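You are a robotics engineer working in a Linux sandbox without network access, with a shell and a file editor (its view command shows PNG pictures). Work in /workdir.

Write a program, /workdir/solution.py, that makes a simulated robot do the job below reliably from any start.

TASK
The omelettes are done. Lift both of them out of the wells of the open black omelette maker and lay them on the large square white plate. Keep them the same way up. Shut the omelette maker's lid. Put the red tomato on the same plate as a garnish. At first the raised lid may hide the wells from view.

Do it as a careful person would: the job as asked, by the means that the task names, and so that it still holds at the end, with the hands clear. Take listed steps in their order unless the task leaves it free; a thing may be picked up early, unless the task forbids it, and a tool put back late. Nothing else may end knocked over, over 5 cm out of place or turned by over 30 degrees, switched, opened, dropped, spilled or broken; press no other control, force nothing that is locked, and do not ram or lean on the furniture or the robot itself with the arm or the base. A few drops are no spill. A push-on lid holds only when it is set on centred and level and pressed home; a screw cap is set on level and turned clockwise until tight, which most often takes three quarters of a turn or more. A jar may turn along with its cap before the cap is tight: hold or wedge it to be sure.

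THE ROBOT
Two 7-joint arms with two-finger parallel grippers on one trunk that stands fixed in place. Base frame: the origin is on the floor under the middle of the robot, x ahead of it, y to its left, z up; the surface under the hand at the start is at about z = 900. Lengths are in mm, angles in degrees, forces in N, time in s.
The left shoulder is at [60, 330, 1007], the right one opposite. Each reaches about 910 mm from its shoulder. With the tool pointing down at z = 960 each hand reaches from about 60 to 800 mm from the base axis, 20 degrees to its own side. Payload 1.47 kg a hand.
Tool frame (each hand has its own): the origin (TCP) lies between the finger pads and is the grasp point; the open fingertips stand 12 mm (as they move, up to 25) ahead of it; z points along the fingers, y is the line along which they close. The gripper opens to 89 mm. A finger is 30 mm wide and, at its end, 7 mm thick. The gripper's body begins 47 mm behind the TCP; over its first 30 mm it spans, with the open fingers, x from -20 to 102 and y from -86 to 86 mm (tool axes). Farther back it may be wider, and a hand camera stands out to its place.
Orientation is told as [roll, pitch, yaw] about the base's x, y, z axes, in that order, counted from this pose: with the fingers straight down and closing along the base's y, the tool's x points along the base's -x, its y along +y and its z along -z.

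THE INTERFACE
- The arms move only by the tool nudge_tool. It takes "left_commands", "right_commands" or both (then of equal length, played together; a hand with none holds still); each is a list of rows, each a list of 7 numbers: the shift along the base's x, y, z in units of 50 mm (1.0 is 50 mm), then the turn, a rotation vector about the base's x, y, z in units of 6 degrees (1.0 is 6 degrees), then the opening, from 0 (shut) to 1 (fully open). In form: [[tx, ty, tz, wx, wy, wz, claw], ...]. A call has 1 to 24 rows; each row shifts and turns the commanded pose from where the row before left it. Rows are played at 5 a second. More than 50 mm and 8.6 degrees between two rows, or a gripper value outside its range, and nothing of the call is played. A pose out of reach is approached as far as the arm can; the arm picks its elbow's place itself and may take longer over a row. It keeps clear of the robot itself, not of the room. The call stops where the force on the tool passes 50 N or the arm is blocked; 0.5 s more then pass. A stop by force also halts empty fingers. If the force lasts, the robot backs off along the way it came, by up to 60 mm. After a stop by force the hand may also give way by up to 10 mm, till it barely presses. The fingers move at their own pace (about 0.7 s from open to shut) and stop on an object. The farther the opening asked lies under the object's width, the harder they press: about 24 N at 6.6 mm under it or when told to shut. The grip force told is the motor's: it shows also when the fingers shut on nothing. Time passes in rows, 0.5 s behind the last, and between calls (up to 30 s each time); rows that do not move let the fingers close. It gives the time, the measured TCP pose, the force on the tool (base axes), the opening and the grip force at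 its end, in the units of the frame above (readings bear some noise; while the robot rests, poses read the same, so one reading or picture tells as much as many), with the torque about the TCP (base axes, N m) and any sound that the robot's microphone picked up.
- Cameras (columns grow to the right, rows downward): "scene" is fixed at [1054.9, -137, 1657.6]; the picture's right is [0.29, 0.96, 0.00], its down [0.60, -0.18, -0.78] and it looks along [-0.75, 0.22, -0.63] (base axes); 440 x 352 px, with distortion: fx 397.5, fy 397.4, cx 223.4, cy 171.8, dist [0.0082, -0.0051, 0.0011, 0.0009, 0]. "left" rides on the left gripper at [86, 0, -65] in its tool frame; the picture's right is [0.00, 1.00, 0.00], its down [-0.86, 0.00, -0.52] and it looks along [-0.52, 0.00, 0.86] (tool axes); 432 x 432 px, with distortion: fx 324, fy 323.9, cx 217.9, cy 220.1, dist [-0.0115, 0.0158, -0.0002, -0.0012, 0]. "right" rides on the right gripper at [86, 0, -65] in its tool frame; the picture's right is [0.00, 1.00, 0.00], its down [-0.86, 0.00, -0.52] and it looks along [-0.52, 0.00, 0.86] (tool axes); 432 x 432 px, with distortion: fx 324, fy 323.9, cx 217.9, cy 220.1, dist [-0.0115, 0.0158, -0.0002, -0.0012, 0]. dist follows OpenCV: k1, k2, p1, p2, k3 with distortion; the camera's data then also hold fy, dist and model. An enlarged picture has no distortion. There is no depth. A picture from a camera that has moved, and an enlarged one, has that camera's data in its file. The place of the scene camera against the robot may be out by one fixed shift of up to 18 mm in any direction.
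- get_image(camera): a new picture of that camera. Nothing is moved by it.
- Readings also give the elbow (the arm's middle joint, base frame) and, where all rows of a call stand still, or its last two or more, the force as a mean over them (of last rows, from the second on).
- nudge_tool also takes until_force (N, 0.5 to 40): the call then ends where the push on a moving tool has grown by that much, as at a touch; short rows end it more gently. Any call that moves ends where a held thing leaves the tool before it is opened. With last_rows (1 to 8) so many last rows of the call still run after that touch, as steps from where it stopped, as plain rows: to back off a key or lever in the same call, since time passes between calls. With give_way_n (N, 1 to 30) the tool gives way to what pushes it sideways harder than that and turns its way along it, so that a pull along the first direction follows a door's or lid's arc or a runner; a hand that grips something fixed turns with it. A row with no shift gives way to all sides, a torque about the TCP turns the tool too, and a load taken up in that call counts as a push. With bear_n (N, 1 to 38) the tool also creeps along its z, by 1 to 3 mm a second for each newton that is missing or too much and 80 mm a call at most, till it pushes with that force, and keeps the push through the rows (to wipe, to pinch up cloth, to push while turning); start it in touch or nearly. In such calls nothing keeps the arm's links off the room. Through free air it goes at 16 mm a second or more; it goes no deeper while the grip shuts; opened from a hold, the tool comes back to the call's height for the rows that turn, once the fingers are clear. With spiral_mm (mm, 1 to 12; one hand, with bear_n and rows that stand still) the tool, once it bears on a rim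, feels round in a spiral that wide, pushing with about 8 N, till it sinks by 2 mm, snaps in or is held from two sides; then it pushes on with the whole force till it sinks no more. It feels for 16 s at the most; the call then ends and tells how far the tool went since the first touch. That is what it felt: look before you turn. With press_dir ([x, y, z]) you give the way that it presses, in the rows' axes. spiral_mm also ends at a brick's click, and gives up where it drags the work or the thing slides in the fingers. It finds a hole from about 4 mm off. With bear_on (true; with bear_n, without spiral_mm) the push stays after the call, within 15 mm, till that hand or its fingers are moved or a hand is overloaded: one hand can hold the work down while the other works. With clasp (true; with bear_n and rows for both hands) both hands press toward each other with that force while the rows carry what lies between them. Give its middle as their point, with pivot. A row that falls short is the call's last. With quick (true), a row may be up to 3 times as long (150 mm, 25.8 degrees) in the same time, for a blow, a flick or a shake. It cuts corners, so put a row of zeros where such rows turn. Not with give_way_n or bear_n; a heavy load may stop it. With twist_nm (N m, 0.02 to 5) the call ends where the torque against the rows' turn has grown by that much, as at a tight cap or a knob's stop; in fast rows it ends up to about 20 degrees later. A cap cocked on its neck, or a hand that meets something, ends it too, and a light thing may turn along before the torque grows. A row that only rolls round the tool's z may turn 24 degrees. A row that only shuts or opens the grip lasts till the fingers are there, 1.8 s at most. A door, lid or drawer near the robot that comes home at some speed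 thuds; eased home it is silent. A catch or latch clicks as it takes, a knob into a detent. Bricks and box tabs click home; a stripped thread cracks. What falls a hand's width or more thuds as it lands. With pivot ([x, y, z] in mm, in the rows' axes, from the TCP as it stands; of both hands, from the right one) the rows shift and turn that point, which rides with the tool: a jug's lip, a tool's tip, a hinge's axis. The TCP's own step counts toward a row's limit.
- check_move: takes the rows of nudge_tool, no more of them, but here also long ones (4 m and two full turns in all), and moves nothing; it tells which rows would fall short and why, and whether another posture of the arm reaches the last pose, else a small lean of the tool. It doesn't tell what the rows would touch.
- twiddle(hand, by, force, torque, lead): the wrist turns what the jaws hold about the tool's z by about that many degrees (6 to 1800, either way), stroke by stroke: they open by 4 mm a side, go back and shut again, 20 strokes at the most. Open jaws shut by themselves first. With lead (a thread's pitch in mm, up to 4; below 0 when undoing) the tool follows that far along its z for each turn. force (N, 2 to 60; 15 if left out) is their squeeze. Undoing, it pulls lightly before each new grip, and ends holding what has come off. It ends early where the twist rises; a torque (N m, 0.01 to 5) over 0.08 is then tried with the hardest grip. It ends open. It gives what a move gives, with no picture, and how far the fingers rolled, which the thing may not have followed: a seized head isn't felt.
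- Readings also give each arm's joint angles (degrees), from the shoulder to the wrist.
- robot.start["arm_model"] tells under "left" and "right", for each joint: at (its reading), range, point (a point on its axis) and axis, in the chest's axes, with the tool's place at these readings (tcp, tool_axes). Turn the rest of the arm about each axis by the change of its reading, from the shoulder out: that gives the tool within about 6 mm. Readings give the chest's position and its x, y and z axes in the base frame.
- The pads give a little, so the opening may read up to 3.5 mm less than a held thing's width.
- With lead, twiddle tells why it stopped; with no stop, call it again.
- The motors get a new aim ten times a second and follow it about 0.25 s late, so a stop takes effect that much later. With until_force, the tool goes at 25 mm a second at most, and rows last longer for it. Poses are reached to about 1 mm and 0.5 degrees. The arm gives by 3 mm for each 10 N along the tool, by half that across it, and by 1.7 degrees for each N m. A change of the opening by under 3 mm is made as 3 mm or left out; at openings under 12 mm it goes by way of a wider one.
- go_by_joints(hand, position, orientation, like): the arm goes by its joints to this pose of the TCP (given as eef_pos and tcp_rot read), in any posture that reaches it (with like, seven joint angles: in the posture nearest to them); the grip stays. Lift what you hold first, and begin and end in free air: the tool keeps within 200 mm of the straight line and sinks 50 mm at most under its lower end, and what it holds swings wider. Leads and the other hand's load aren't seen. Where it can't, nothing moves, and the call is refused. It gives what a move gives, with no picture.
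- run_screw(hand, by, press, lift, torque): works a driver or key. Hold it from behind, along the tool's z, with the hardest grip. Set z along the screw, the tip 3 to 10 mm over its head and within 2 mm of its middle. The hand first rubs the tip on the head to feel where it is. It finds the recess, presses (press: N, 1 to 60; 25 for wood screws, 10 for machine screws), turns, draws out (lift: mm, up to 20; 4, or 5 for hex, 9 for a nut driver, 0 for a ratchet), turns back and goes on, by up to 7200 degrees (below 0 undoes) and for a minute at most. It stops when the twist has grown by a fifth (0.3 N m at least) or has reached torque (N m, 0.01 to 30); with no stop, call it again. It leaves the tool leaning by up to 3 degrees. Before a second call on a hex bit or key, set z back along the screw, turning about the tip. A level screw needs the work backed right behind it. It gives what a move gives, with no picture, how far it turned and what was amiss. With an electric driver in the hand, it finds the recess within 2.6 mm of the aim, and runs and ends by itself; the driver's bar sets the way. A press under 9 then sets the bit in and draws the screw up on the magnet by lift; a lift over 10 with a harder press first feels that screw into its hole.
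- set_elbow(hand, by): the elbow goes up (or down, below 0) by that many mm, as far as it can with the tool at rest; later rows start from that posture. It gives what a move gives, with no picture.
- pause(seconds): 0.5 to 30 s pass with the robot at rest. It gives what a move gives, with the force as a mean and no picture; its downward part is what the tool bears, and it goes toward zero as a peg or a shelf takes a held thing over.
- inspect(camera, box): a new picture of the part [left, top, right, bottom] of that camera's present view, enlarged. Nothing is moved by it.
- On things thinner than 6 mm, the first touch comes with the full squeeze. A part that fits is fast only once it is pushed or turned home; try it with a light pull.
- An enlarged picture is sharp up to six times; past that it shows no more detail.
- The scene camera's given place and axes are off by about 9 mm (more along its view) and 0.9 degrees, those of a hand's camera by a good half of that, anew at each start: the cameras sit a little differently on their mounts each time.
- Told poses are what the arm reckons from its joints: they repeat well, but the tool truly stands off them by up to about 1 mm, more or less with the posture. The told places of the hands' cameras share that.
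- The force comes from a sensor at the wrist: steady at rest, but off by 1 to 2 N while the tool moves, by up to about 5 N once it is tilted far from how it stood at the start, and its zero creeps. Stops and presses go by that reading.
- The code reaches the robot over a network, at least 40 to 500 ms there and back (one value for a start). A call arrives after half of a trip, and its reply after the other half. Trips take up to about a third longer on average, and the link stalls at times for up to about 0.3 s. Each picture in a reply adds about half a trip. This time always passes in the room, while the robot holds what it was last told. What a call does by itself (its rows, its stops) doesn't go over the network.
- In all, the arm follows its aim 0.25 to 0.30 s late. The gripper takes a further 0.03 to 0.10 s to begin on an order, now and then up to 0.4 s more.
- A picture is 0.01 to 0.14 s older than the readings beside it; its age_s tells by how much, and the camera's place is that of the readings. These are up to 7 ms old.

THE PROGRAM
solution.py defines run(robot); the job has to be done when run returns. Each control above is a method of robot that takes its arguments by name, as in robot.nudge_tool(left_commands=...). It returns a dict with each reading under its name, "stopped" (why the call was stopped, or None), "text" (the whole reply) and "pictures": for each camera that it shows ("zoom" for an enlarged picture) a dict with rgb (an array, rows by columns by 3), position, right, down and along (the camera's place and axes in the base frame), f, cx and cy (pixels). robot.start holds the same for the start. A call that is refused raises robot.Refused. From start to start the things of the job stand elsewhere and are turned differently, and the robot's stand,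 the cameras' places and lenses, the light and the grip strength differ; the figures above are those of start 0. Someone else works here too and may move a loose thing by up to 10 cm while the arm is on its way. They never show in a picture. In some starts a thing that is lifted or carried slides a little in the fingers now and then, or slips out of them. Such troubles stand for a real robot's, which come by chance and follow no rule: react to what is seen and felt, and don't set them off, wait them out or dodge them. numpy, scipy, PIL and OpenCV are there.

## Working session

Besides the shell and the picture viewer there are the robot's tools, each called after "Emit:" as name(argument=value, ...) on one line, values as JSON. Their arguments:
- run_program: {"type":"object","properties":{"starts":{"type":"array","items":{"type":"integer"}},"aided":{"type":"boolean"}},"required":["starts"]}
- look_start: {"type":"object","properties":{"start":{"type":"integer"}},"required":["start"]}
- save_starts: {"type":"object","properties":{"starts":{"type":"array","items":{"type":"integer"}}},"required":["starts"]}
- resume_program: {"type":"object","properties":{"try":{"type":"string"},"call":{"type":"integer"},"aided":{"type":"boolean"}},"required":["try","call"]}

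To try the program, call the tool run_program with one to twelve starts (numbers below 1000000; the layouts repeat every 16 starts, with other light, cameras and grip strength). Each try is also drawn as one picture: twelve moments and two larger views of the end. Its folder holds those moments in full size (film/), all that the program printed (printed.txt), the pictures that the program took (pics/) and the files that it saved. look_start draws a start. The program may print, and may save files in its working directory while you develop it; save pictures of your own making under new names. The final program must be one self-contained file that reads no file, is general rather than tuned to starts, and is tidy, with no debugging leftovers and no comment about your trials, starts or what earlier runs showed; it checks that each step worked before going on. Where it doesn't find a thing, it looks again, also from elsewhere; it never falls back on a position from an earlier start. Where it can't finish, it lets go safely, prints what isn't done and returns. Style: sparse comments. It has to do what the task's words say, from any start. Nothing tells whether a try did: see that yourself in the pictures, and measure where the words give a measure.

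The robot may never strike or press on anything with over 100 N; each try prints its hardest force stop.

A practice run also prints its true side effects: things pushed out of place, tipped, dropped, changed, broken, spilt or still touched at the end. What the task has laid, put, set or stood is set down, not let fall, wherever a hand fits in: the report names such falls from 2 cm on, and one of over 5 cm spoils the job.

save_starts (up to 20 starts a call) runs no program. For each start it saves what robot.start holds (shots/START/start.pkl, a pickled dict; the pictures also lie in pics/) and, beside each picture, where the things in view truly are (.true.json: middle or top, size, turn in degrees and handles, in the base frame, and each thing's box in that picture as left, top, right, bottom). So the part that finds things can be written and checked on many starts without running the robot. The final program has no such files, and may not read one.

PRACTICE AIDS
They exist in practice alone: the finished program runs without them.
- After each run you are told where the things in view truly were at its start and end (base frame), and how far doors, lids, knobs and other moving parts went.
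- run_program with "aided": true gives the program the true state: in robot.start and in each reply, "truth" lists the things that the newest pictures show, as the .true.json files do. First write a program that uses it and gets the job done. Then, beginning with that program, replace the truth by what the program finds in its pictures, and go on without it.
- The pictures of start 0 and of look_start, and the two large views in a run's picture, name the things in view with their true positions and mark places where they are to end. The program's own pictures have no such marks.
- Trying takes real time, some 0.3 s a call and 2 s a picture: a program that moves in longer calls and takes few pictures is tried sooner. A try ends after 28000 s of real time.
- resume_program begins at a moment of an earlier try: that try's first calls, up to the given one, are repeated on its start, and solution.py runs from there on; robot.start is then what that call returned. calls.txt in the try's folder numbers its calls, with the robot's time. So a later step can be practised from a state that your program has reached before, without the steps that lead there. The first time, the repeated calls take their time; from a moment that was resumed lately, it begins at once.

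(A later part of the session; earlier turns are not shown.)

```bash
cd /workdir; cat src/a_vision.py
```

```text
"""Serve two omelettes from an omelette maker on a square plate, shut the lid and add a tomato.

The left hand moves the omelettes and the lid; the right hand watches the plate and moves the tomato.
Lengths are in mm and angles in degrees. Places on the maker are given from its hinge: u toward the
handle, v to the left.
"""
import itertools
import math
from collections import namedtuple

import cv2
import numpy as np
from scipy.spatial import cKDTree
from scipy.spatial.transform import Rotation

UP = np.array([0.0, 0.0, 1.0])
TOOL_DOWN = np.diag([-1.0, 1.0, -1.0])
FULLY_OPEN = 89.0

TABLE = 900.0
HINGE_Z = TABLE + 54
LID_OPEN = 99.0
BAND = (204.0, 8.0)  # the handle's outer band: along the lid and above it
WELL = (71.0, 51.0)  # a well's middle: u and |v|
PLATE_RIM_Z = TABLE + 26
PLATE_FLOOR_Z = TABLE + 10
TOMATO_RADIUS = 33.5

Omelette = namedtuple('Omelette', 'centre axis')


class Failed(Exception):
    """A step that could not be done."""


def unit(a):
    return a / np.linalg.norm(a, axis=-1, keepdims=True)


def turn(axis, degrees):
    return Rotation.from_rotvec(np.multiply.outer(np.radians(degrees), unit(np.asarray(axis, float)))).as_matrix()


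def heading(degrees):
    a = np.radians(degrees)
    return np.stack([np.cos(a), np.sin(a), np.zeros_like(a)], -1)


def at(p, z):
    return np.array([p[0], p[1], z], float)


def apart(p, q):
    return math.hypot(p[0] - q[0], p[1] - q[1])


def pointing_down(yaw):
    return turn(UP, yaw) @ TOOL_DOWN


def tip_ahead(width):
    """How far the fingertips stand ahead of the TCP at this opening."""
    return math.sqrt(55 ** 2 - (width / 2 - 9) ** 2) - 30


def blur(layer, sigma):
    return cv2.GaussianBlur(layer, (0, 0), sigma)


def disc(size):
    return cv2.getStructuringElement(cv2.MORPH_ELLIPSE, (size, size))


class Frame:
    """A thing's place on the table."""

    def __init__(self, x, y, yaw):
        self.origin, self.yaw = np.array([x, y, 0.0]), yaw
        self.u, self.v = heading(yaw), heading(yaw + 90)

    def point(self, u, v, z):
        return self.origin + u * self.u + v * self.v + z * UP

    def local(self, p):
        return (p - self.origin) @ self.u, (p - self.origin) @ self.v


class View:
    """An undistorted picture with its camera's place and axes (right, down, along)."""

    def __init__(self, picture, position=None, axes=None):
        self.position = np.array(picture['position'], float) if position is None else position
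        self.axes = np.array([picture[k] for k in ('right', 'down', 'along')], float).T if axes is None else axes
        self.focal = np.array([picture['f'], picture.get('fy', picture['f'])])
        self.middle = np.array([picture['cx'], picture['cy']])
        rgb = np.asarray(picture['rgb'], np.float32)
        K = np.array([[self.focal[0], 0, self.middle[0]], [0, self.focal[1], self.middle[1]], [0, 0, 1]])
        dist = np.array(picture.get('dist', np.zeros(5)), float)
        maps = cv2.initUndistortRectifyMap(K, dist, None, K, rgb.shape[1::-1], cv2.CV_32FC1)
        self.rgb = cv2.remap(rgb, *maps, cv2.INTER_LINEAR, borderMode=cv2.BORDER_REPLICATE)

    def pixels(self, points):
        c = (points - self.position) @ self.axes
        return c[..., :2] / np.maximum(c[..., 2:], 1.0) * self.focal + self.middle

    def ray(self, pixel):
        return unit(self.axes @ np.append((pixel - self.middle) / self.focal, 1.0))

    def on_level(self, pixel, z):
        ray = self.ray(pixel)
        return self.position + ray * (z - self.position[2]) / ray[2]

    def sample(self, layer, points):
        """The layer's values at a 2-D array of points; NaN outside the picture."""
        return cv2.remap(layer, self.pixels(points).astype(np.float32), None, cv2.INTER_LINEAR,
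                         borderValue=(math.nan,) * 3)


def on_table(poses):
    return turn(UP, poses[:, 2]), np.c_[poses[:, :2], np.zeros(len(poses))]


def fit_outline(view, layer, outline, contrast, guess, span, step, gaps, place=on_table):
    """The pose, coarse to fine, at which the layer is higher just inside an outline than outside.

    The outline is a pair of points and outward normals. Also gives the share of it that agrees.
    """
    points, normals = outline
    best, span, step = (np.array(a, float) for a in (guess, span, step))
    for gap in gaps:
        ticks = [np.linspace(-s, s, 2 * round(s / d) + 1) for s, d in zip(span, step)]
        poses = best + np.array(list(itertools.product(*ticks)))
        R, t = place(best[None])
        pixel_size = np.linalg.norm(R[0] @ points.mean(0) + t[0] - view.position) / view.focal[0]
        smooth = blur(layer, float(np.clip(0.4 * gap / pixel_size, 0.6, 5)))
        scores = []
        for some in np.array_split(poses, len(poses) // 4000 + 1):
            R, t = place(some)
            inner, outer = (view.sample(smooth, (points + g * normals) @ R.transpose(0, 2, 1) + t[:, None])
                            for g in (-gap, gap))
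            scores.append(np.nan_to_num(np.tanh((inner - outer) / contrast)).mean(1))
        scores = np.concatenate(scores)
        best, span, step = poses[scores.argmax()], 1.5 * step, step / 2
    return best, scores.max()


def finger_outline(width):
    y, z = width / 2, tip_ahead(width)
    edges = [((15, y + 7.6, z - 14), (15, y + 7.6, z - 2), (0, 1, 0)),
             ((15, y + 6, z), (15, y + 3, z), (0, 0, 1.4)),
             ((10, y, z - 0.4), (-10, y, z - 0.4), (0, -1, 0)),
             ((-13.8, y, z - 4), (-13.8, y, z - 24), (0, -1.4, 0))]
    points = np.vstack([np.linspace(a, b, 10) for a, b, _ in edges])
    normals = np.repeat([n for _, _, n in edges], 10, axis=0)
    return tuple(np.vstack([a, a * [1, -1, 1]]) for a in (points, normals))


def against_fingers(view):
    """Brightness as a multiple of the open fingers' own, one of which fills the picture's lower corner."""
    grey = view.rgb.max(-1)
    return np.clip(grey / max(float(np.median(grey[-30:, :40])), 10.0), 1, 3)


def find_mount(view, backdrop):
    """A hand camera's true place and axes in the tool frame, from where the fingers cover the backdrop; or None."""
    position, axes = view.position, view.axes

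    def place(errors):
        R = turn(axes[:, 2], errors[:, 3])
        return R, position - np.einsum('kij,kj->ki', R, position + errors[:, :3])

    error, score = fit_outline(view, -backdrop, finger_outline(FULLY_OPEN), 1.5, np.zeros(4),
                               (16, 16, 18, 0), (2, 2, 2, 1), (2.5, 1.2, 0.7, 0.5, 0.4, 0.4), place)
    return (position + error[:3], turn(axes[:, 2], -error[3]) @ axes) if score > 0.3 else None


def lid_outline():
    """The raised lid's edge in the maker's frame: half an ellipse on straight sides."""
    a = np.radians(np.linspace(0, 180, 40))
    side = np.linspace(40, 120, 9)
    flat = np.vstack([np.c_[130 + 87 * np.sin(a), 107 * np.cos(a)], np.c_[side, 0 * side + 107], np.c_[side, 0 * side - 107]])
    out = np.vstack([unit(np.c_[107 * np.sin(a), 87 * np.cos(a)]), [[0, 1]] * 9, [[0, -1]] * 9])
    R = turn((0, 1, 0), -LID_OPEN)
    return np.c_[flat, np.full(len(flat), BAND[1])] @ R.T + HINGE_Z * UP, np.c_[out, np.zeros(len(out))] @ R.T


def find_lid(view, near=None):
    """The maker's frame, from its raised lid, or None."""
    darkness = -np.log(np.clip(view.rgb.max(-1), 40, 140))
    guess, span = ((520, 180, 0), (200, 220, 40)) if near is None else ((*near.origin[:2], near.yaw), (120, 120, 24))
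    pose, score = fit_outline(view, darkness, lid_outline(), 0.6, guess, span, (8, 10, 8), (12, 6, 3, 2, 1.5, 1.5))
    return Frame(*pose) if score > 0.4 else None


def plate_rim(angles):
    """The rim's distance from the plate's middle: four arcs, with the corners rounded."""
    off = np.radians(np.subtract.outer(angles, 90 * np.arange(4)))
    arcs = np.sqrt(240 ** 2 - (116 * np.sin(off)) ** 2) - 116 * np.cos(off)
    return (arcs ** -40).sum(-1) ** (-1 / 40)


def find_plate(view, near=None, needed=0.75):
    """The square plate's middle, or None."""
    angles = np.arange(0.0, 360.0, 5.0)
    outline = heading(angles) * plate_rim(angles)[:, None] + PLATE_RIM_Z * UP, heading(angles)
    whiteness = np.log(view.rgb.min(-1) + 40)
    guess, span = ((500, -50, 0), (240, 400, 45)) if near is None else ((*near[:2], 0), (120, 120, 45))
    pose, score = fit_outline(view, whiteness, outline, 0.04, guess, span, (8, 8, 15), (8, 5, 3, 2.5))
    return at(pose, 0) if score > needed else None


def redness(rgb):
    r, g, b = rgb.transpose(2, 0, 1)
    return (r - g - np.abs(g - b) / 2) / (r + 30)


def warmth(rgb):
    r, g, b = rgb.transpose(2, 0, 1)
    return np.where(r > g, r - b, 0) / (r + 40)


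def opened(mask, size):
    return cv2.morphologyEx(mask.astype(np.uint8), cv2.MORPH_OPEN, disc(size))


def find_tomato(view, z):
    """The middle of a red ball of the tomato's size at this height, or None."""
    red = redness(blur(view.rgb, 0.8))
    _, _, stats, middles = cv2.connectedComponentsWithStats(opened(red > 0.3, 5))
    best, best_score = None, 0.55
    for area, pixel in zip(stats[1:, cv2.CC_STAT_AREA], middles[1:]):
        centre, ray = view.on_level(pixel, z), view.ray(pixel)
        whole = math.pi * (TOMATO_RADIUS * view.focal[0] / np.linalg.norm(centre - view.position)) ** 2
        if area < 0.25 * whole or ray[2] > -0.3:
            continue
        ring = turn(ray, np.arange(0.0, 360.0, 7.5)) @ unit(np.cross(ray, view.axes[:, 0]))
        pose, score = fit_outline(view, red, (TOMATO_RADIUS * ring + z * UP, ring), 0.2, (*centre[:2], 0),
                                  (24, 24, 0), (3, 3, 1), (6, 4, 3, 3))
        if score > best_score:
            best, best_score = at(pose, z), score
    return best


def top_view(view, centre, reach):
    """The picture laid flat round this point at one pixel a millimetre, and each pixel's place."""
    ticks = np.arange(-reach, reach + 1.0)
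    places = centre + np.stack([*np.meshgrid(ticks, ticks), np.zeros((len(ticks),) * 2)], -1)
    return np.nan_to_num(view.sample(blur(view.rgb, 0.8), places)), places


def find_omelettes(view, near):
    """The whole omelettes round this point and at its height, nearest first: bright on dark or warm on pale."""
    rgb, places = top_view(view, near, 190)
    glow, warm, red = 2 * rgb[..., 0] - rgb[..., 2], warmth(rgb), redness(rgb)
    seen = cv2.erode(rgb.any(-1).astype(np.uint8), disc(7), borderValue=0) > 0
    masks = [glow > level for level in (170, 210, 250)]
    masks += [(blur(warm, 1.5) > level) & (glow > 100) for level in np.arange(0.2, 0.6, 0.05)]
    found = []
    for mask in masks:
        for contour in cv2.findContours(opened(mask, 3), cv2.RETR_LIST, cv2.CHAIN_APPROX_NONE)[0]:
            area = cv2.contourArea(contour)
            if not 2600 < area < 6400 or area < 0.85 * cv2.contourArea(cv2.convexHull(contour)):
                continue
            inside = cv2.drawContours(np.zeros(mask.shape, np.uint8), [contour], 0, 1, -1) > 0
            centre = places[inside].mean(0)
            spread, axes = np.linalg.eigh(np.cov(places[inside][:, :2].T))
            width, length = 4 * np.sqrt(spread)
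            shaped = 30 < width < 70 and 85 < length < 135 and seen[inside].all()
            coloured = np.median(warm[inside]) > 0.25 and np.median(red[inside]) < 0.3
            if shaped and coloured and all(apart(centre, o.centre) > 25 for o in found):
                found.append(Omelette(centre, math.degrees(math.atan2(axes[1, 1], axes[0, 1]))))
    return sorted(found, key=lambda o: apart(o.centre, near))


def egg_on_plate(view, plate):
    """Every square millimetre of omelette on the plate, as an offset from the plate's middle."""
    rgb, places = top_view(view, at(plate, PLATE_RIM_Z - 2), 115)
    offsets = (places - plate)[..., :2]
    within = np.linalg.norm(offsets, axis=-1) < 115
    warm = warmth(rgb)
    tomato = cv2.dilate(opened(redness(rgb) > 0.3, 15), disc(11)) > 0
    egg = cv2.morphologyEx(opened(warm > np.percentile(warm[within], 35) + 0.17, 3), cv2.MORPH_CLOSE, disc(7))
    return offsets[opened((egg > 0) & within & ~tomato, 7) > 0]


def free_spot(egg, wish, yaw, half_length, radius, limit):
    """The offset and yaw nearest the wished ones at which a thing lies on the plate clear of the egg."""
    ticks = np.arange(-120.0, 121.0, 6.0)
    taken = cKDTree(np.vstack([egg, [[1e3, 1e3]]]))
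    spots = wish + np.array(list(itertools.product(ticks, ticks)))
    options = []
    for change in (0, -20, 20, -40, 40):
        spines = spots[:, None] + np.linspace(-half_length, half_length, 5)[:, None] * heading(yaw + change)[:2]
        clearance = taken.query(spines)[0].min(1) - radius
        beyond = np.maximum(np.linalg.norm(spines, axis=-1).max(1) - limit, 0)
        cost = np.linalg.norm(spots - wish, axis=1) + abs(change) / 2 + 8 * np.maximum(4 - clearance, 0) + 20 * beyond
        options.append((cost.min(), at(spots[cost.argmin()], 0), yaw + change))
    return min(options, key=lambda option: option[0])[1:]


class Clutter:
    """Where things may stand round the tomato: the places that no view shows as bare table."""

    def __init__(self, views, tomato):
        self.maps = []
        for view in views:
            shade = np.log(blur(view.rgb, 1.0) + 40)
            edges = np.hypot(*np.gradient(shade, axis=(0, 1))).max(-1) > 0.025
            radius = (TOMATO_RADIUS + 8) * view.focal[0] / np.linalg.norm(tomato - view.position)
            hidden = cv2.circle(np.zeros(edges.shape, np.uint8), view.pixels(tomato).astype(int).tolist(),
                                int(radius), 1, -1) > 0
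            busy = blur(cv2.morphologyEx((edges & ~hidden).astype(np.float32), cv2.MORPH_CLOSE, disc(21)), 4)
            self.maps.append((view, np.where(hidden, np.float32('nan'), busy)))

    def share(self, points):
        seen = [view.sample(busy, points[None])[0] for view, busy in self.maps]
        return float(np.nan_to_num(np.fmin.reduce(seen), nan=0.3).mean())

    def crowding(self, tcp, yaw, plate):
        """How much is in the way of the open hand, with the fingers down at this place and yaw."""
        fingers = [(x, s * y, z) for x in (-18, 0, 18) for s in (-1, 1) for y, z in ((48, 12), (58, 10), (66, -20))]
        body = [(x, y, z) for x in (-20, 20, 60, 100) for y in (-86, -43, 0, 43, 86) for z in (-47, -90)]
        fingers, body = (tcp + np.array(part) @ pointing_down(yaw).T for part in (fingers, body))
        on_rim = np.mean([p[2] < PLATE_RIM_Z + 8 and apart(p, plate) < 140 for p in fingers])
        return self.share(fingers) + self.share(body) + on_rim
```

```bash
cd /workdir; cat src/b_job.py; cat src/z_debug.py; cat dev/build.sh; cat dev/log.py
```

```text
class Arm:
    """One arm with its gripper and its camera."""

    def __init__(self, job, side):
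        self.job, self.side, self.sign = job, side, 1 if side == 'left' else -1
        self.opening = FULLY_OPEN
        self.shoulder = np.add(job.state['chest position'], job.state['arm_model'][side]['point'][0])
        picture = job.state['pictures'][side]
        told = View(picture)
        self.told_mount = self.mount = self.R.T @ (told.position - self.p), self.R.T @ told.axes
        self.backdrop = 1.0
        self.first_view = self.view(picture)

    def reading(self, name):
        return np.array(self.job.state[f'{self.side}_{name}'], float)

    p = property(lambda self: self.reading('eef_pos'))
    R = property(lambda self: Rotation.from_euler('xyz', self.reading('tcp_rot'), degrees=True).as_matrix() @ TOOL_DOWN)
    width = property(lambda self: float(self.reading('width')))
    grip = property(lambda self: float(self.reading('grip_force')))
    force = property(lambda self: self.reading('wrist_force'))
    tip = property(lambda self: self.p + self.R[:, 2] * tip_ahead(self.width))

    def view(self, picture):
        """The picture as taken from the present pose. With the jaws open it also tells how the camera sits."""
        if self.width > FULLY_OPEN - 1:
            own = View(picture, *self.told_mount)
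            self.backdrop = np.maximum(self.backdrop, against_fingers(own))
            self.mount = find_mount(own, self.backdrop) or self.mount
        return View(picture, self.p + self.R @ self.mount[0], self.R @ self.mount[1])

    def look(self):
        return self.view(self.job.robot.get_image(camera=self.side)['pictures'][self.side])

    def wrist_room(self, p, yaw):
        """How far this yaw is from the end of the wrist's turn, where the camera faces the shoulder."""
        x, y, _ = p - self.shoulder
        return (self.sign * (yaw - math.degrees(math.atan2(y, x))) + 60) % 360 - 60

    def unwind(self):
        if self.reading('joint angles')[6] > 60:
            self.travel(*[(self.p, turn(UP, -self.sign * angle) @ self.R) for angle in (90, 180, 270)])

    def pose(self, p, yaw, roll=0):
        """The fingers down at this yaw, as far as the wrist's turn and the arm's reach allow."""
        yaw += self.sign * max(-5 - self.wrist_room(p, yaw), 0)
        R = turn((1, 0, 0), roll) @ pointing_down(yaw)
        for lean in range(46):
            leaning = turn(np.cross(p - self.shoulder, UP), lean) @ R
            wrist = p - 247 * leaning[:, 2] - self.shoulder
            along = wrist @ leaning[:, 2]
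            if math.hypot(along, math.sqrt(wrist @ wrist - along ** 2) - 76) <= 632:
                break
        return p, leaning

    def play(self, rows, **options):
        """Plays the rows and tells why they were stopped, if they were."""
        for first in range(0, len(rows), 24):
            commands = {self.side + '_commands': np.array(rows[first:first + 24], float).tolist()}
            self.job.state = self.job.robot.nudge_tool(**commands, **options)
            if self.job.state['stopped']:
                return self.job.state['stopped']
        return None

    def move(self, *way, step=35, start=None, **options):
        (p, R), rows = start or (self.p, self.R), []
        for q, Q in way:
            spin = Rotation.from_matrix(Q @ R.T).as_rotvec(degrees=True)
            count = max(1, math.ceil(max(np.linalg.norm(q - p) / step, np.linalg.norm(spin) / min(7, step / 2))))
            rows += [[*((q - p) / count / 50), *(spin / count / 6), self.opening / FULLY_OPEN]] * count
            p, R = q, Q
        return self.play(rows, **options)

    def travel(self, *way, **options):
        """A move through free air, which has to arrive."""
        stopped = self.move(*way, **options)
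        if stopped or np.linalg.norm(self.p - way[-1][0]) > 25:
            raise Failed(f'the {self.side} arm did not get through ({stopped or "out of reach"})')

    def shift(self, by, **options):
        return self.move((self.p + by, self.R), **options)

    def jaws(self, opening, rows=1, **options):
        self.opening = float(np.clip(opening, 0, FULLY_OPEN))
        return self.play([[0, 0, 0, 0, 0, 0, self.opening / FULLY_OPEN]] * rows, **options)

    def lower(self, pose, force, slack):
        """Goes down to a touch; goes on where that comes more than the slack above the pose and does not last."""
        for _ in range(3):
            before = self.force[2]
            stopped = self.move(pose, step=3, until_force=force)
            if not stopped or self.p[2] - pose[0][2] < slack or self.force[2] - before > force:
                return

    def let_go(self):
        """Sets down whatever the fingers hold, and lifts them clear."""
        if self.grip > 0.8:
            self.move((at(self.p, min(self.p[2], TABLE + 27)), self.R), step=4, until_force=4)
        self.jaws(self.width + 20)
        self.move((at(self.p, max(self.p[2], TABLE + 190)), self.R), step=5, until_force=8)


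class Job:
    def __init__(self, robot):
        self.robot, self.state = robot, robot.start
        self.left, self.right = Arm(self, 'left'), Arm(self, 'right')
        self.maker = self.plate = None
        self.egg = np.zeros((0, 2))
        self.served = []

    def by_maker(self, u, v, height, yaw):
        """A pose of the left hand, given in the maker's frame."""
        return self.left.pose(self.maker.point(u, v, TABLE + height), self.maker.yaw + yaw)

    def locate_lid(self):
        """Looks at the raised lid from behind and updates the maker's frame; False if it is not seen."""
        self.left.opening = FULLY_OPEN
        for u, v in ((-190, 0), (-190, 0), (-230, -50), (-210, 60)):
            self.left.travel(self.by_maker(u, v, 360, 0))
            found = find_lid(self.left.look(), self.maker)
            if found:
                moved, self.maker = apart(found.origin, self.maker.origin), found
                if moved < 15:
                    return True
        return False

    def find_things(self):
        left, right = self.left, self.right
        left.unwind()
        right.unwind()
        self.plate = find_plate(right.first_view)
        for x, y in ((310, -90), (310, -230), (400, -150), (380, -330)):
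            if self.plate is None:
                right.travel(right.pose(np.array([x, y, TABLE + 360]), 0))
                self.plate = find_plate(right.look())
        if self.plate is None:
            raise Failed('the square plate was not found')
        self.watch_plate()

        self.maker = find_lid(left.first_view)
        for x, y in ((290, 220), (250, 120), (340, 300), (380, 160)):
            if self.maker is None:
                left.travel(left.pose(np.array([x, y, TABLE + 380]), 0))
                self.maker = find_lid(left.look())
        if self.maker is None or not self.locate_lid():
            raise Failed('the open omelette maker was not found')

    def watch_plate(self):
        """With the right hand's camera, updates the plate's place and the egg on it."""
        for x, y in ((-190, -190), (-190, -190), (-150, -130), (-110, -230)):
            pose = self.right.pose(at(self.plate + (x, y, 0), TABLE + 360), -5, roll=15)
            if np.linalg.norm(pose[0] - self.right.p) > 25:
                self.right.opening = FULLY_OPEN
                self.right.travel(pose)
            view = self.right.look()
            found = find_plate(view, self.plate)
            if found is not None:
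                self.plate, self.egg = found, egg_on_plate(view, found)
                return view
        raise Failed('the square plate is no longer seen')

    def over_maker(self, p):
        u, v = self.maker.local(p)
        return -10 < u < 220 and abs(v) < 112

    def in_well(self, p):
        u, v = self.maker.local(p)
        return math.hypot(u - WELL[0], abs(v) - WELL[1]) < 18

    def omelette_height(self, p):
        """The height of an omelette's middle if it lies here."""
        if self.over_maker(p):
            return HINGE_Z + (-3 if self.in_well(p) else 9)
        out = apart(p, self.plate)
        return PLATE_FLOOR_Z + 11 + np.interp(out, (55, 110), (0, 14)) if out < 125 else TABLE + 14

    def beside_lid(self):
        """Where the left hand passes between the wells and the plate."""
        return self.by_maker(75, -150, 140, 180)

    def hover(self, p, yaw, height):
        """Brings the left hand over this place, by way of the lid's side if need be."""
        way = [self.beside_lid()] if self.over_maker(p) != self.over_maker(self.left.p) else []
        u, v = self.maker.local(p)
        if abs(v) < 200 and u < 60:
            p = self.maker.point(60, v, 0)
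        self.left.travel(*way, self.left.pose(at(p, TABLE + height), yaw))

    def see_omelette(self, view, near):
        """The omelette nearest this place that is not served yet, or None."""
        for _ in range(2):
            found = [o for o in find_omelettes(view, at(near, self.omelette_height(near)))
                     if all(apart(o.centre - self.plate, spot) > 25 for spot in self.served)]
            if not found:
                return None
            near = found[0].centre
        return found[0]

    def sight_omelette(self, near, yaw):
        """Finds an omelette at or round this place, and measures it again with the hand lined up over it."""
        maker = self.maker
        for u, v, height in ((0, 0, 125), (0, 0, 180), (50, -60, 190), (50, 60, 190), (0, -110, 190)):
            self.hover(near + u * maker.u + v * maker.v, yaw, height)
            for look in range(3):
                found = self.see_omelette(self.left.look(), near)
                if found is None:
                    break
                near, last_yaw, yaw = found.centre, yaw, (found.axis - maker.yaw - 90) % 180 + maker.yaw + 90
                if look == 2 or height == 125 and apart(near, self.left.p) < 12 and abs(yaw - last_yaw) < 10:
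                    return near, yaw
                self.hover(near, yaw, height := 125)
        raise Failed('an omelette was not found')

    def take_omelette(self, centre, yaw):
        """Slides the fingertips down the well's walls while they close, then lifts; False if nothing is held."""
        left, in_well = self.left, self.in_well(centre)
        left.opening = 56 if in_well else 68
        above = left.pose(at(centre, centre[2] + 11 + tip_ahead(left.opening)), yaw)
        left.travel(left.pose(at(centre, above[0][2] + 25), yaw))
        if left.move(above, step=5, until_force=6):
            left.shift(30 * UP)
            return False
        opening = left.opening
        while opening >= 28 or opening >= 20 and left.grip < 3.3:
            left.jaws(opening, 5, bear_n=7 if in_well else 3)
            opening -= 4 if opening > 28 else 3
        left.move((at(left.p, max(left.p[2] + 36, PLATE_RIM_Z + 48)), left.R), step=8)
        return self.holds_omelette()

    def holds_omelette(self):
        """Tightens a slackening grip, and tells whether it holds."""
        if 0.7 < self.left.grip < 2 and self.left.opening > 18:
            self.left.jaws(self.left.opening - 3)
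        return self.left.grip > 0.9

    def lay_omelette(self, side, yaw):
        """Carries the held omelette low to a free spot on the plate and sets it down."""
        left = self.left
        offset, end_yaw = free_spot(self.egg, np.array([18, 36 * side]), 180 - 20 * side, 32, 21, 75)
        carry_z, ahead = PLATE_RIM_Z + 22 + tip_ahead(left.width), tip_ahead(left.width)
        if self.over_maker(left.p):
            u = max(self.maker.local(left.p)[0], WELL[0])
            left.move(left.pose(self.maker.point(u, -135, left.p[2]), yaw), step=25)
        for _ in range(3):
            if not self.holds_omelette():
                return
            left.move(left.pose(at(self.plate + offset, carry_z), end_yaw), step=25)
            before, found = self.plate, find_plate(self.right.look(), self.plate, needed=0.62)
            self.plate = before if found is None else found
            if apart(self.plate, before) < 8:
                break
        if self.holds_omelette():
            left.lower(left.pose(at(self.plate + offset, PLATE_FLOOR_Z + ahead), end_yaw), 1.2, 5)

    def serve_omelette(self, side):
        left = self.left
        near, yaw = self.maker.point(WELL[0], side * WELL[1], 0), self.maker.yaw + 180 - 35 * side
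        egg_before = self.egg
        for _ in range(6):
            left.opening = 68
            near, yaw = self.sight_omelette(near, yaw)
            if self.take_omelette(near, yaw):
                self.lay_omelette(side, yaw)
            near, yaw = left.tip, math.degrees(math.atan2(-left.R[0, 1], left.R[1, 1])) % 360
            left.jaws(left.width + 12)
            left.opening = 52
            left.shift(7 * UP)
            left.travel(left.pose(at(left.p, TABLE + 125), yaw))
            left.travel(self.beside_lid())
            self.watch_plate()
            if len(self.egg) - len(egg_before) > 2800 and np.linalg.norm(self.egg, axis=1).max() < 113:
                self.served.append(self.egg.mean(0))
                return
        raise Failed('an omelette did not stay on the plate')

    def serve_omelettes(self):
        left = self.left
        left.travel(self.by_maker(-150, -30, 340, 90))
        left.look()
        left.travel(self.by_maker(-70, -30, 315, 180), self.by_maker(30, -20, 305, 180))
        left.look()
        left.travel(self.by_maker(65, -10, 240, 180), self.by_maker(68, 0, 160, 180), step=5, until_force=8)
        for side in (-1, 1):
            self.serve_omelette(side)
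        left.travel(self.by_maker(-100, -230, 230, 143), self.by_maker(-190, -120, 340, 83))

    def at_handle(self, angle, lean, depth):
        """The pose that pinches the handle's band at this angle of the lid, with the fingers leaning outward."""
        maker = self.maker
        band = turn(maker.v, -angle) @ (BAND[0] * maker.u + BAND[1] * UP)
        R = turn(maker.v, -lean) @ pointing_down(maker.yaw + 90)
        return maker.point(0, 0, HINGE_Z) + band + R[:, 2] * (depth - tip_ahead(26)), R

    def lower_lid(self):
        """Takes the lid by its handle, since it would slam, and leads it down along its arc."""
        left = self.left
        left.opening = 50
        left.travel((self.maker.point(-150, 0, TABLE + 335), self.at_handle(LID_OPEN, 25, 0)[1]),
                    self.at_handle(LID_OPEN, 55, -35))
        last = self.at_handle(LID_OPEN, 55, DEPTH)
        if not left.move(last, step=5, until_force=6):
            left.jaws(0)
            slack, idle = np.zeros(3), left.force
            for angle in (90, 80, 70, 60, 50, 40, 30, 20, 12, 7):
                if left.width < 15:
                    break
                p, R = self.at_handle(angle, np.interp(angle, (12, 40), (END_LEAN, 55)), DEPTH)
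                left.move((p + slack, R), step=12, start=last)
                last = p + slack, R
                outward = turn(self.maker.v, -angle) @ self.maker.u
                slack = slack + 0.4 * outward * np.clip((left.force - idle) @ outward, -10, 10)
            else:
                left.jaws(0, 8, bear_n=4, press_dir=(turn(self.maker.v, -4) @ -UP).tolist())
            for opening in np.arange(left.width + 3, 44, 3):
                left.jaws(opening)
        left.shift(-60 * left.R[:, 2])

    def lid_rests_shut(self):
        """Feels for the handle's top, where it is with the lid shut."""
        left = self.left
        left.opening = 0
        above, R = self.at_handle(0, END_LEAN, -45)
        left.travel((above, R))
        touched = left.move(self.at_handle(0, END_LEAN, 8), step=3, until_force=5)
        height = left.tip[2] - HINGE_Z
        left.travel((above, R))
        return bool(touched) and height < 22

    def shut_lid(self):
        left = self.left
        for _ in range(3):
            if self.locate_lid():
                self.lower_lid()
            if left.p[2] < TABLE + 200 and self.lid_rests_shut():
                left.opening = FULLY_OPEN
                left.travel(self.by_maker(20, 0, 230, 45), self.by_maker(-170, 60, 340, 0))
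                return
            left.travel((at(left.p, TABLE + 340), left.R))
        raise Failed('the lid did not come to rest shut')

    def tomato_height(self, p):
        return (PLATE_FLOOR_Z - 1 if apart(p, self.plate) < 115 else TABLE) + TOMATO_RADIUS

    def see_tomato(self, view):
        found = find_tomato(view, TABLE + TOMATO_RADIUS)
        if found is not None and apart(found, self.plate) < 115:
            return find_tomato(view, self.tomato_height(found))
        return found

    def search_tomato(self):
        """Finds the tomato from the plate's lookout, or else from above the table to the right of the plate."""
        right = self.right
        found = self.see_tomato(self.watch_plate())
        for x, y in ((-20, -300), (100, -220), (-120, -420), (60, -450), (0, -60)):
            if found is None:
                right.travel(right.pose(at(self.plate + (x, y, 0), TABLE + 330), -25))
                found = self.see_tomato(right.look())
        if found is None:
            raise Failed('the tomato was not found')
        return found

    def take_tomato(self, tomato, choice):
        """Grips the tomato from above. Gives the height at which its way to the plate is free, or None."""
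        right, views = self.right, []
        for offset, height, yaw in (((-50, 0, 0), 300, -25), ((0, 0, 0), 250, -100)):
            right.travel(right.pose(at(tomato + offset, TABLE + height), yaw))
            views.append(right.look())
            found = self.see_tomato(views[-1])
            if found is None or apart(found, tomato) > 25:
                return None
            tomato = found
        clutter = Clutter(views, tomato)
        yaws = [yaw for yaw in range(-15, -256, -15) if right.wrist_room(tomato, yaw) > 20]
        yaw = sorted(yaws, key=lambda a: clutter.crowding(tomato + 7 * UP, a, self.plate) + abs(a + 90) / 1200)[choice]
        right.travel(right.pose(at(tomato, TABLE + 215), yaw))
        for height in (105, 62):
            if right.move(right.pose(tomato + height * UP, yaw), step=5, until_force=5):
                return None
            found = self.see_tomato(right.look())
            if found is None or apart(found, tomato) > 15:
                return None
            tomato = found
        if right.move(right.pose(tomato + 55 * UP, yaw), right.pose(tomato + 7 * UP, yaw), step=5, until_force=4):
            return None
        for opening in range(76, 57, -3):
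            right.jaws(opening)
            if right.grip > 3.5:
                way = np.linspace(tomato, self.plate, 20)
                lane = [at(p + 35 * heading(a), TABLE + 60) for p in way for a in range(0, 360, 60)
                        if apart(p, self.plate) > 150 and apart(p, tomato) > 60]
                return TABLE + (165 if lane and clutter.share(np.array(lane)) > 0.15 else 86)
        return None

    def lay_tomato(self, carry_z):
        right = self.right
        offset, yaw = free_spot(self.egg, np.array([-42, 0]), -90, 0, 24, 50)
        right.move((at(right.p, carry_z), right.R), step=12)
        for _ in range(3):
            if right.grip < 1.5:
                return
            goal = self.plate + offset
            halfway = Rotation.from_matrix([right.R, pointing_down(yaw)]).mean().as_matrix()
            right.move((at((right.p + goal) / 2, right.p[2]), halfway), right.pose(at(goal, right.p[2]), yaw), step=25)
            before, found = self.plate, find_plate(self.left.look(), self.plate, needed=0.62)
            self.plate = before if found is None or apart(found, before) < 12 else found
            if self.plate is before:
                break
        if right.grip > 1.5:
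            right.move(right.pose(at(goal, TABLE + 75), yaw), step=12)
            right.lower(right.pose(at(goal, PLATE_FLOOR_Z + 25), yaw), 2, 18)

    def garnish(self):
        right = self.right
        for attempt in range(8):
            tomato = self.search_tomato()
            if apart(tomato, self.plate) < 75:
                return
            carry_z = self.take_tomato(tomato, attempt // 2)
            if carry_z:
                self.lay_tomato(carry_z)
            right.jaws(80 if carry_z else FULLY_OPEN)
            right.travel((at(right.p, max(right.p[2], TABLE + 215)), right.R))
            right.travel(right.pose(at(right.p, TABLE + 270), -120))
        raise Failed('the tomato did not stay on the plate')


DEPTH, END_LEAN = 12, 20


def run(robot):
    job = Job(robot)
    steps = [('finding the plate and the omelette maker', job.find_things),
             ('laying both omelettes on the plate', job.serve_omelettes),
             ('shutting the lid', job.shut_lid),
             ('putting the tomato on the plate', job.garnish)]
    for done, (_, step) in enumerate(steps):
        try:
            step()
        except (Failed, robot.Refused) as trouble:
            print(f'Stopped: {trouble}. Not done: {"; ".join(name for name, _ in steps[done:])}.')
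            job.left.let_go()
            job.right.let_go()
            return
    print('Both omelettes and the tomato are on the plate, and the lid is shut.')


import pickle as _pk, sys as _sys, traceback as _tb
_run = run
class _Rec:
    def __init__(s, robot):
        s._r, s.start, s.Refused, s.log = robot, robot.start, robot.Refused, [('start', {}, robot.start, '')]
    def __getattr__(s, name):
        def f(**kw):
            who = '<'.join(fr.name for fr in _tb.extract_stack()[-2::-1] if fr.name not in ('play', 'move', 'run', '<module>', '_run'))
            r = getattr(s._r, name)(**kw)
            s.log.append((name, kw, r, '<'.join(who.split('<')[:3])))
            if r.get('stopped') and ('until_force' not in kw or 'left the tool' in r['stopped']): print(len(s.log) - 1, who.split('<')[:2], r['stopped'][:90])
            if 'heard' in r.get('text', ''): print(len(s.log) - 1, who.split('<')[:2], 'heard', r['text'].split('heard')[1][:20].strip())
            return r
        return f
def run(robot):
    rec = _Rec(robot)
    try: _run(rec)
    finally: _pk.dump(rec.log, open('log.pkl', 'wb'))
#!/bin/bash
cd /workdir
if [ "$1" = final ]; then cat src/a_vision.py src/b_job.py > solution.py; else cat src/a_vision.py src/b_job.py $1 src/z_debug.py > solution.py; fi
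python -m py_compile solution.py
import sys,pickle,glob,numpy as np
sys.path[:0]=['/workdir/dev']
from geo import sheet
np.set_printoptions(precision=1,suppress=True,linewidth=200)
def getlog(spec):
    r,_,s=spec.partition(':')
    return pickle.load(open(sorted(glob.glob(f'/workdir/runs/{int(r):03d}_start{s or "*"}'))[0]+'/log.pkl','rb'))
if __name__=='__main__':
    L=getlog(sys.argv[1])
    if sys.argv[2]=='pics':
        idx=[int(a) for a in sys.argv[4:]] or [i for i,e in enumerate(L) if e[0]=='get_image']
        sheet([(f'{i} {L[i][3].split("<")[1] if "<" in L[i][3] else ""}',next(iter(L[i][2]['pictures'].values()))['rgb']) for i in idx],int(sys.argv[3]))
    else:
        a,b=int(sys.argv[2]),int(sys.argv[3])
        for i,(n,kw,r,who) in enumerate(L):
            if not a<=i<=b: continue
            if n=='nudge_tool':
                sd='left' if 'left_commands' in kw else 'right'
                print(i,r['clock'],sd[0],'<'.join(who.split('<')[:2]),np.array(r[sd+'_eef_pos']),np.array(r[sd+'_tcp_rot']).round(),'F',np.array(r[sd+'_wrist_force']),'w',r[sd+'_width'],'g',r[sd+'_grip_force'],(r['stopped'] or '')[26:60],'THUD' if 'heard' in r['text'] else '')
            else: print(i,n,kw if n!='start' else '',who.split('<')[1:2])
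```

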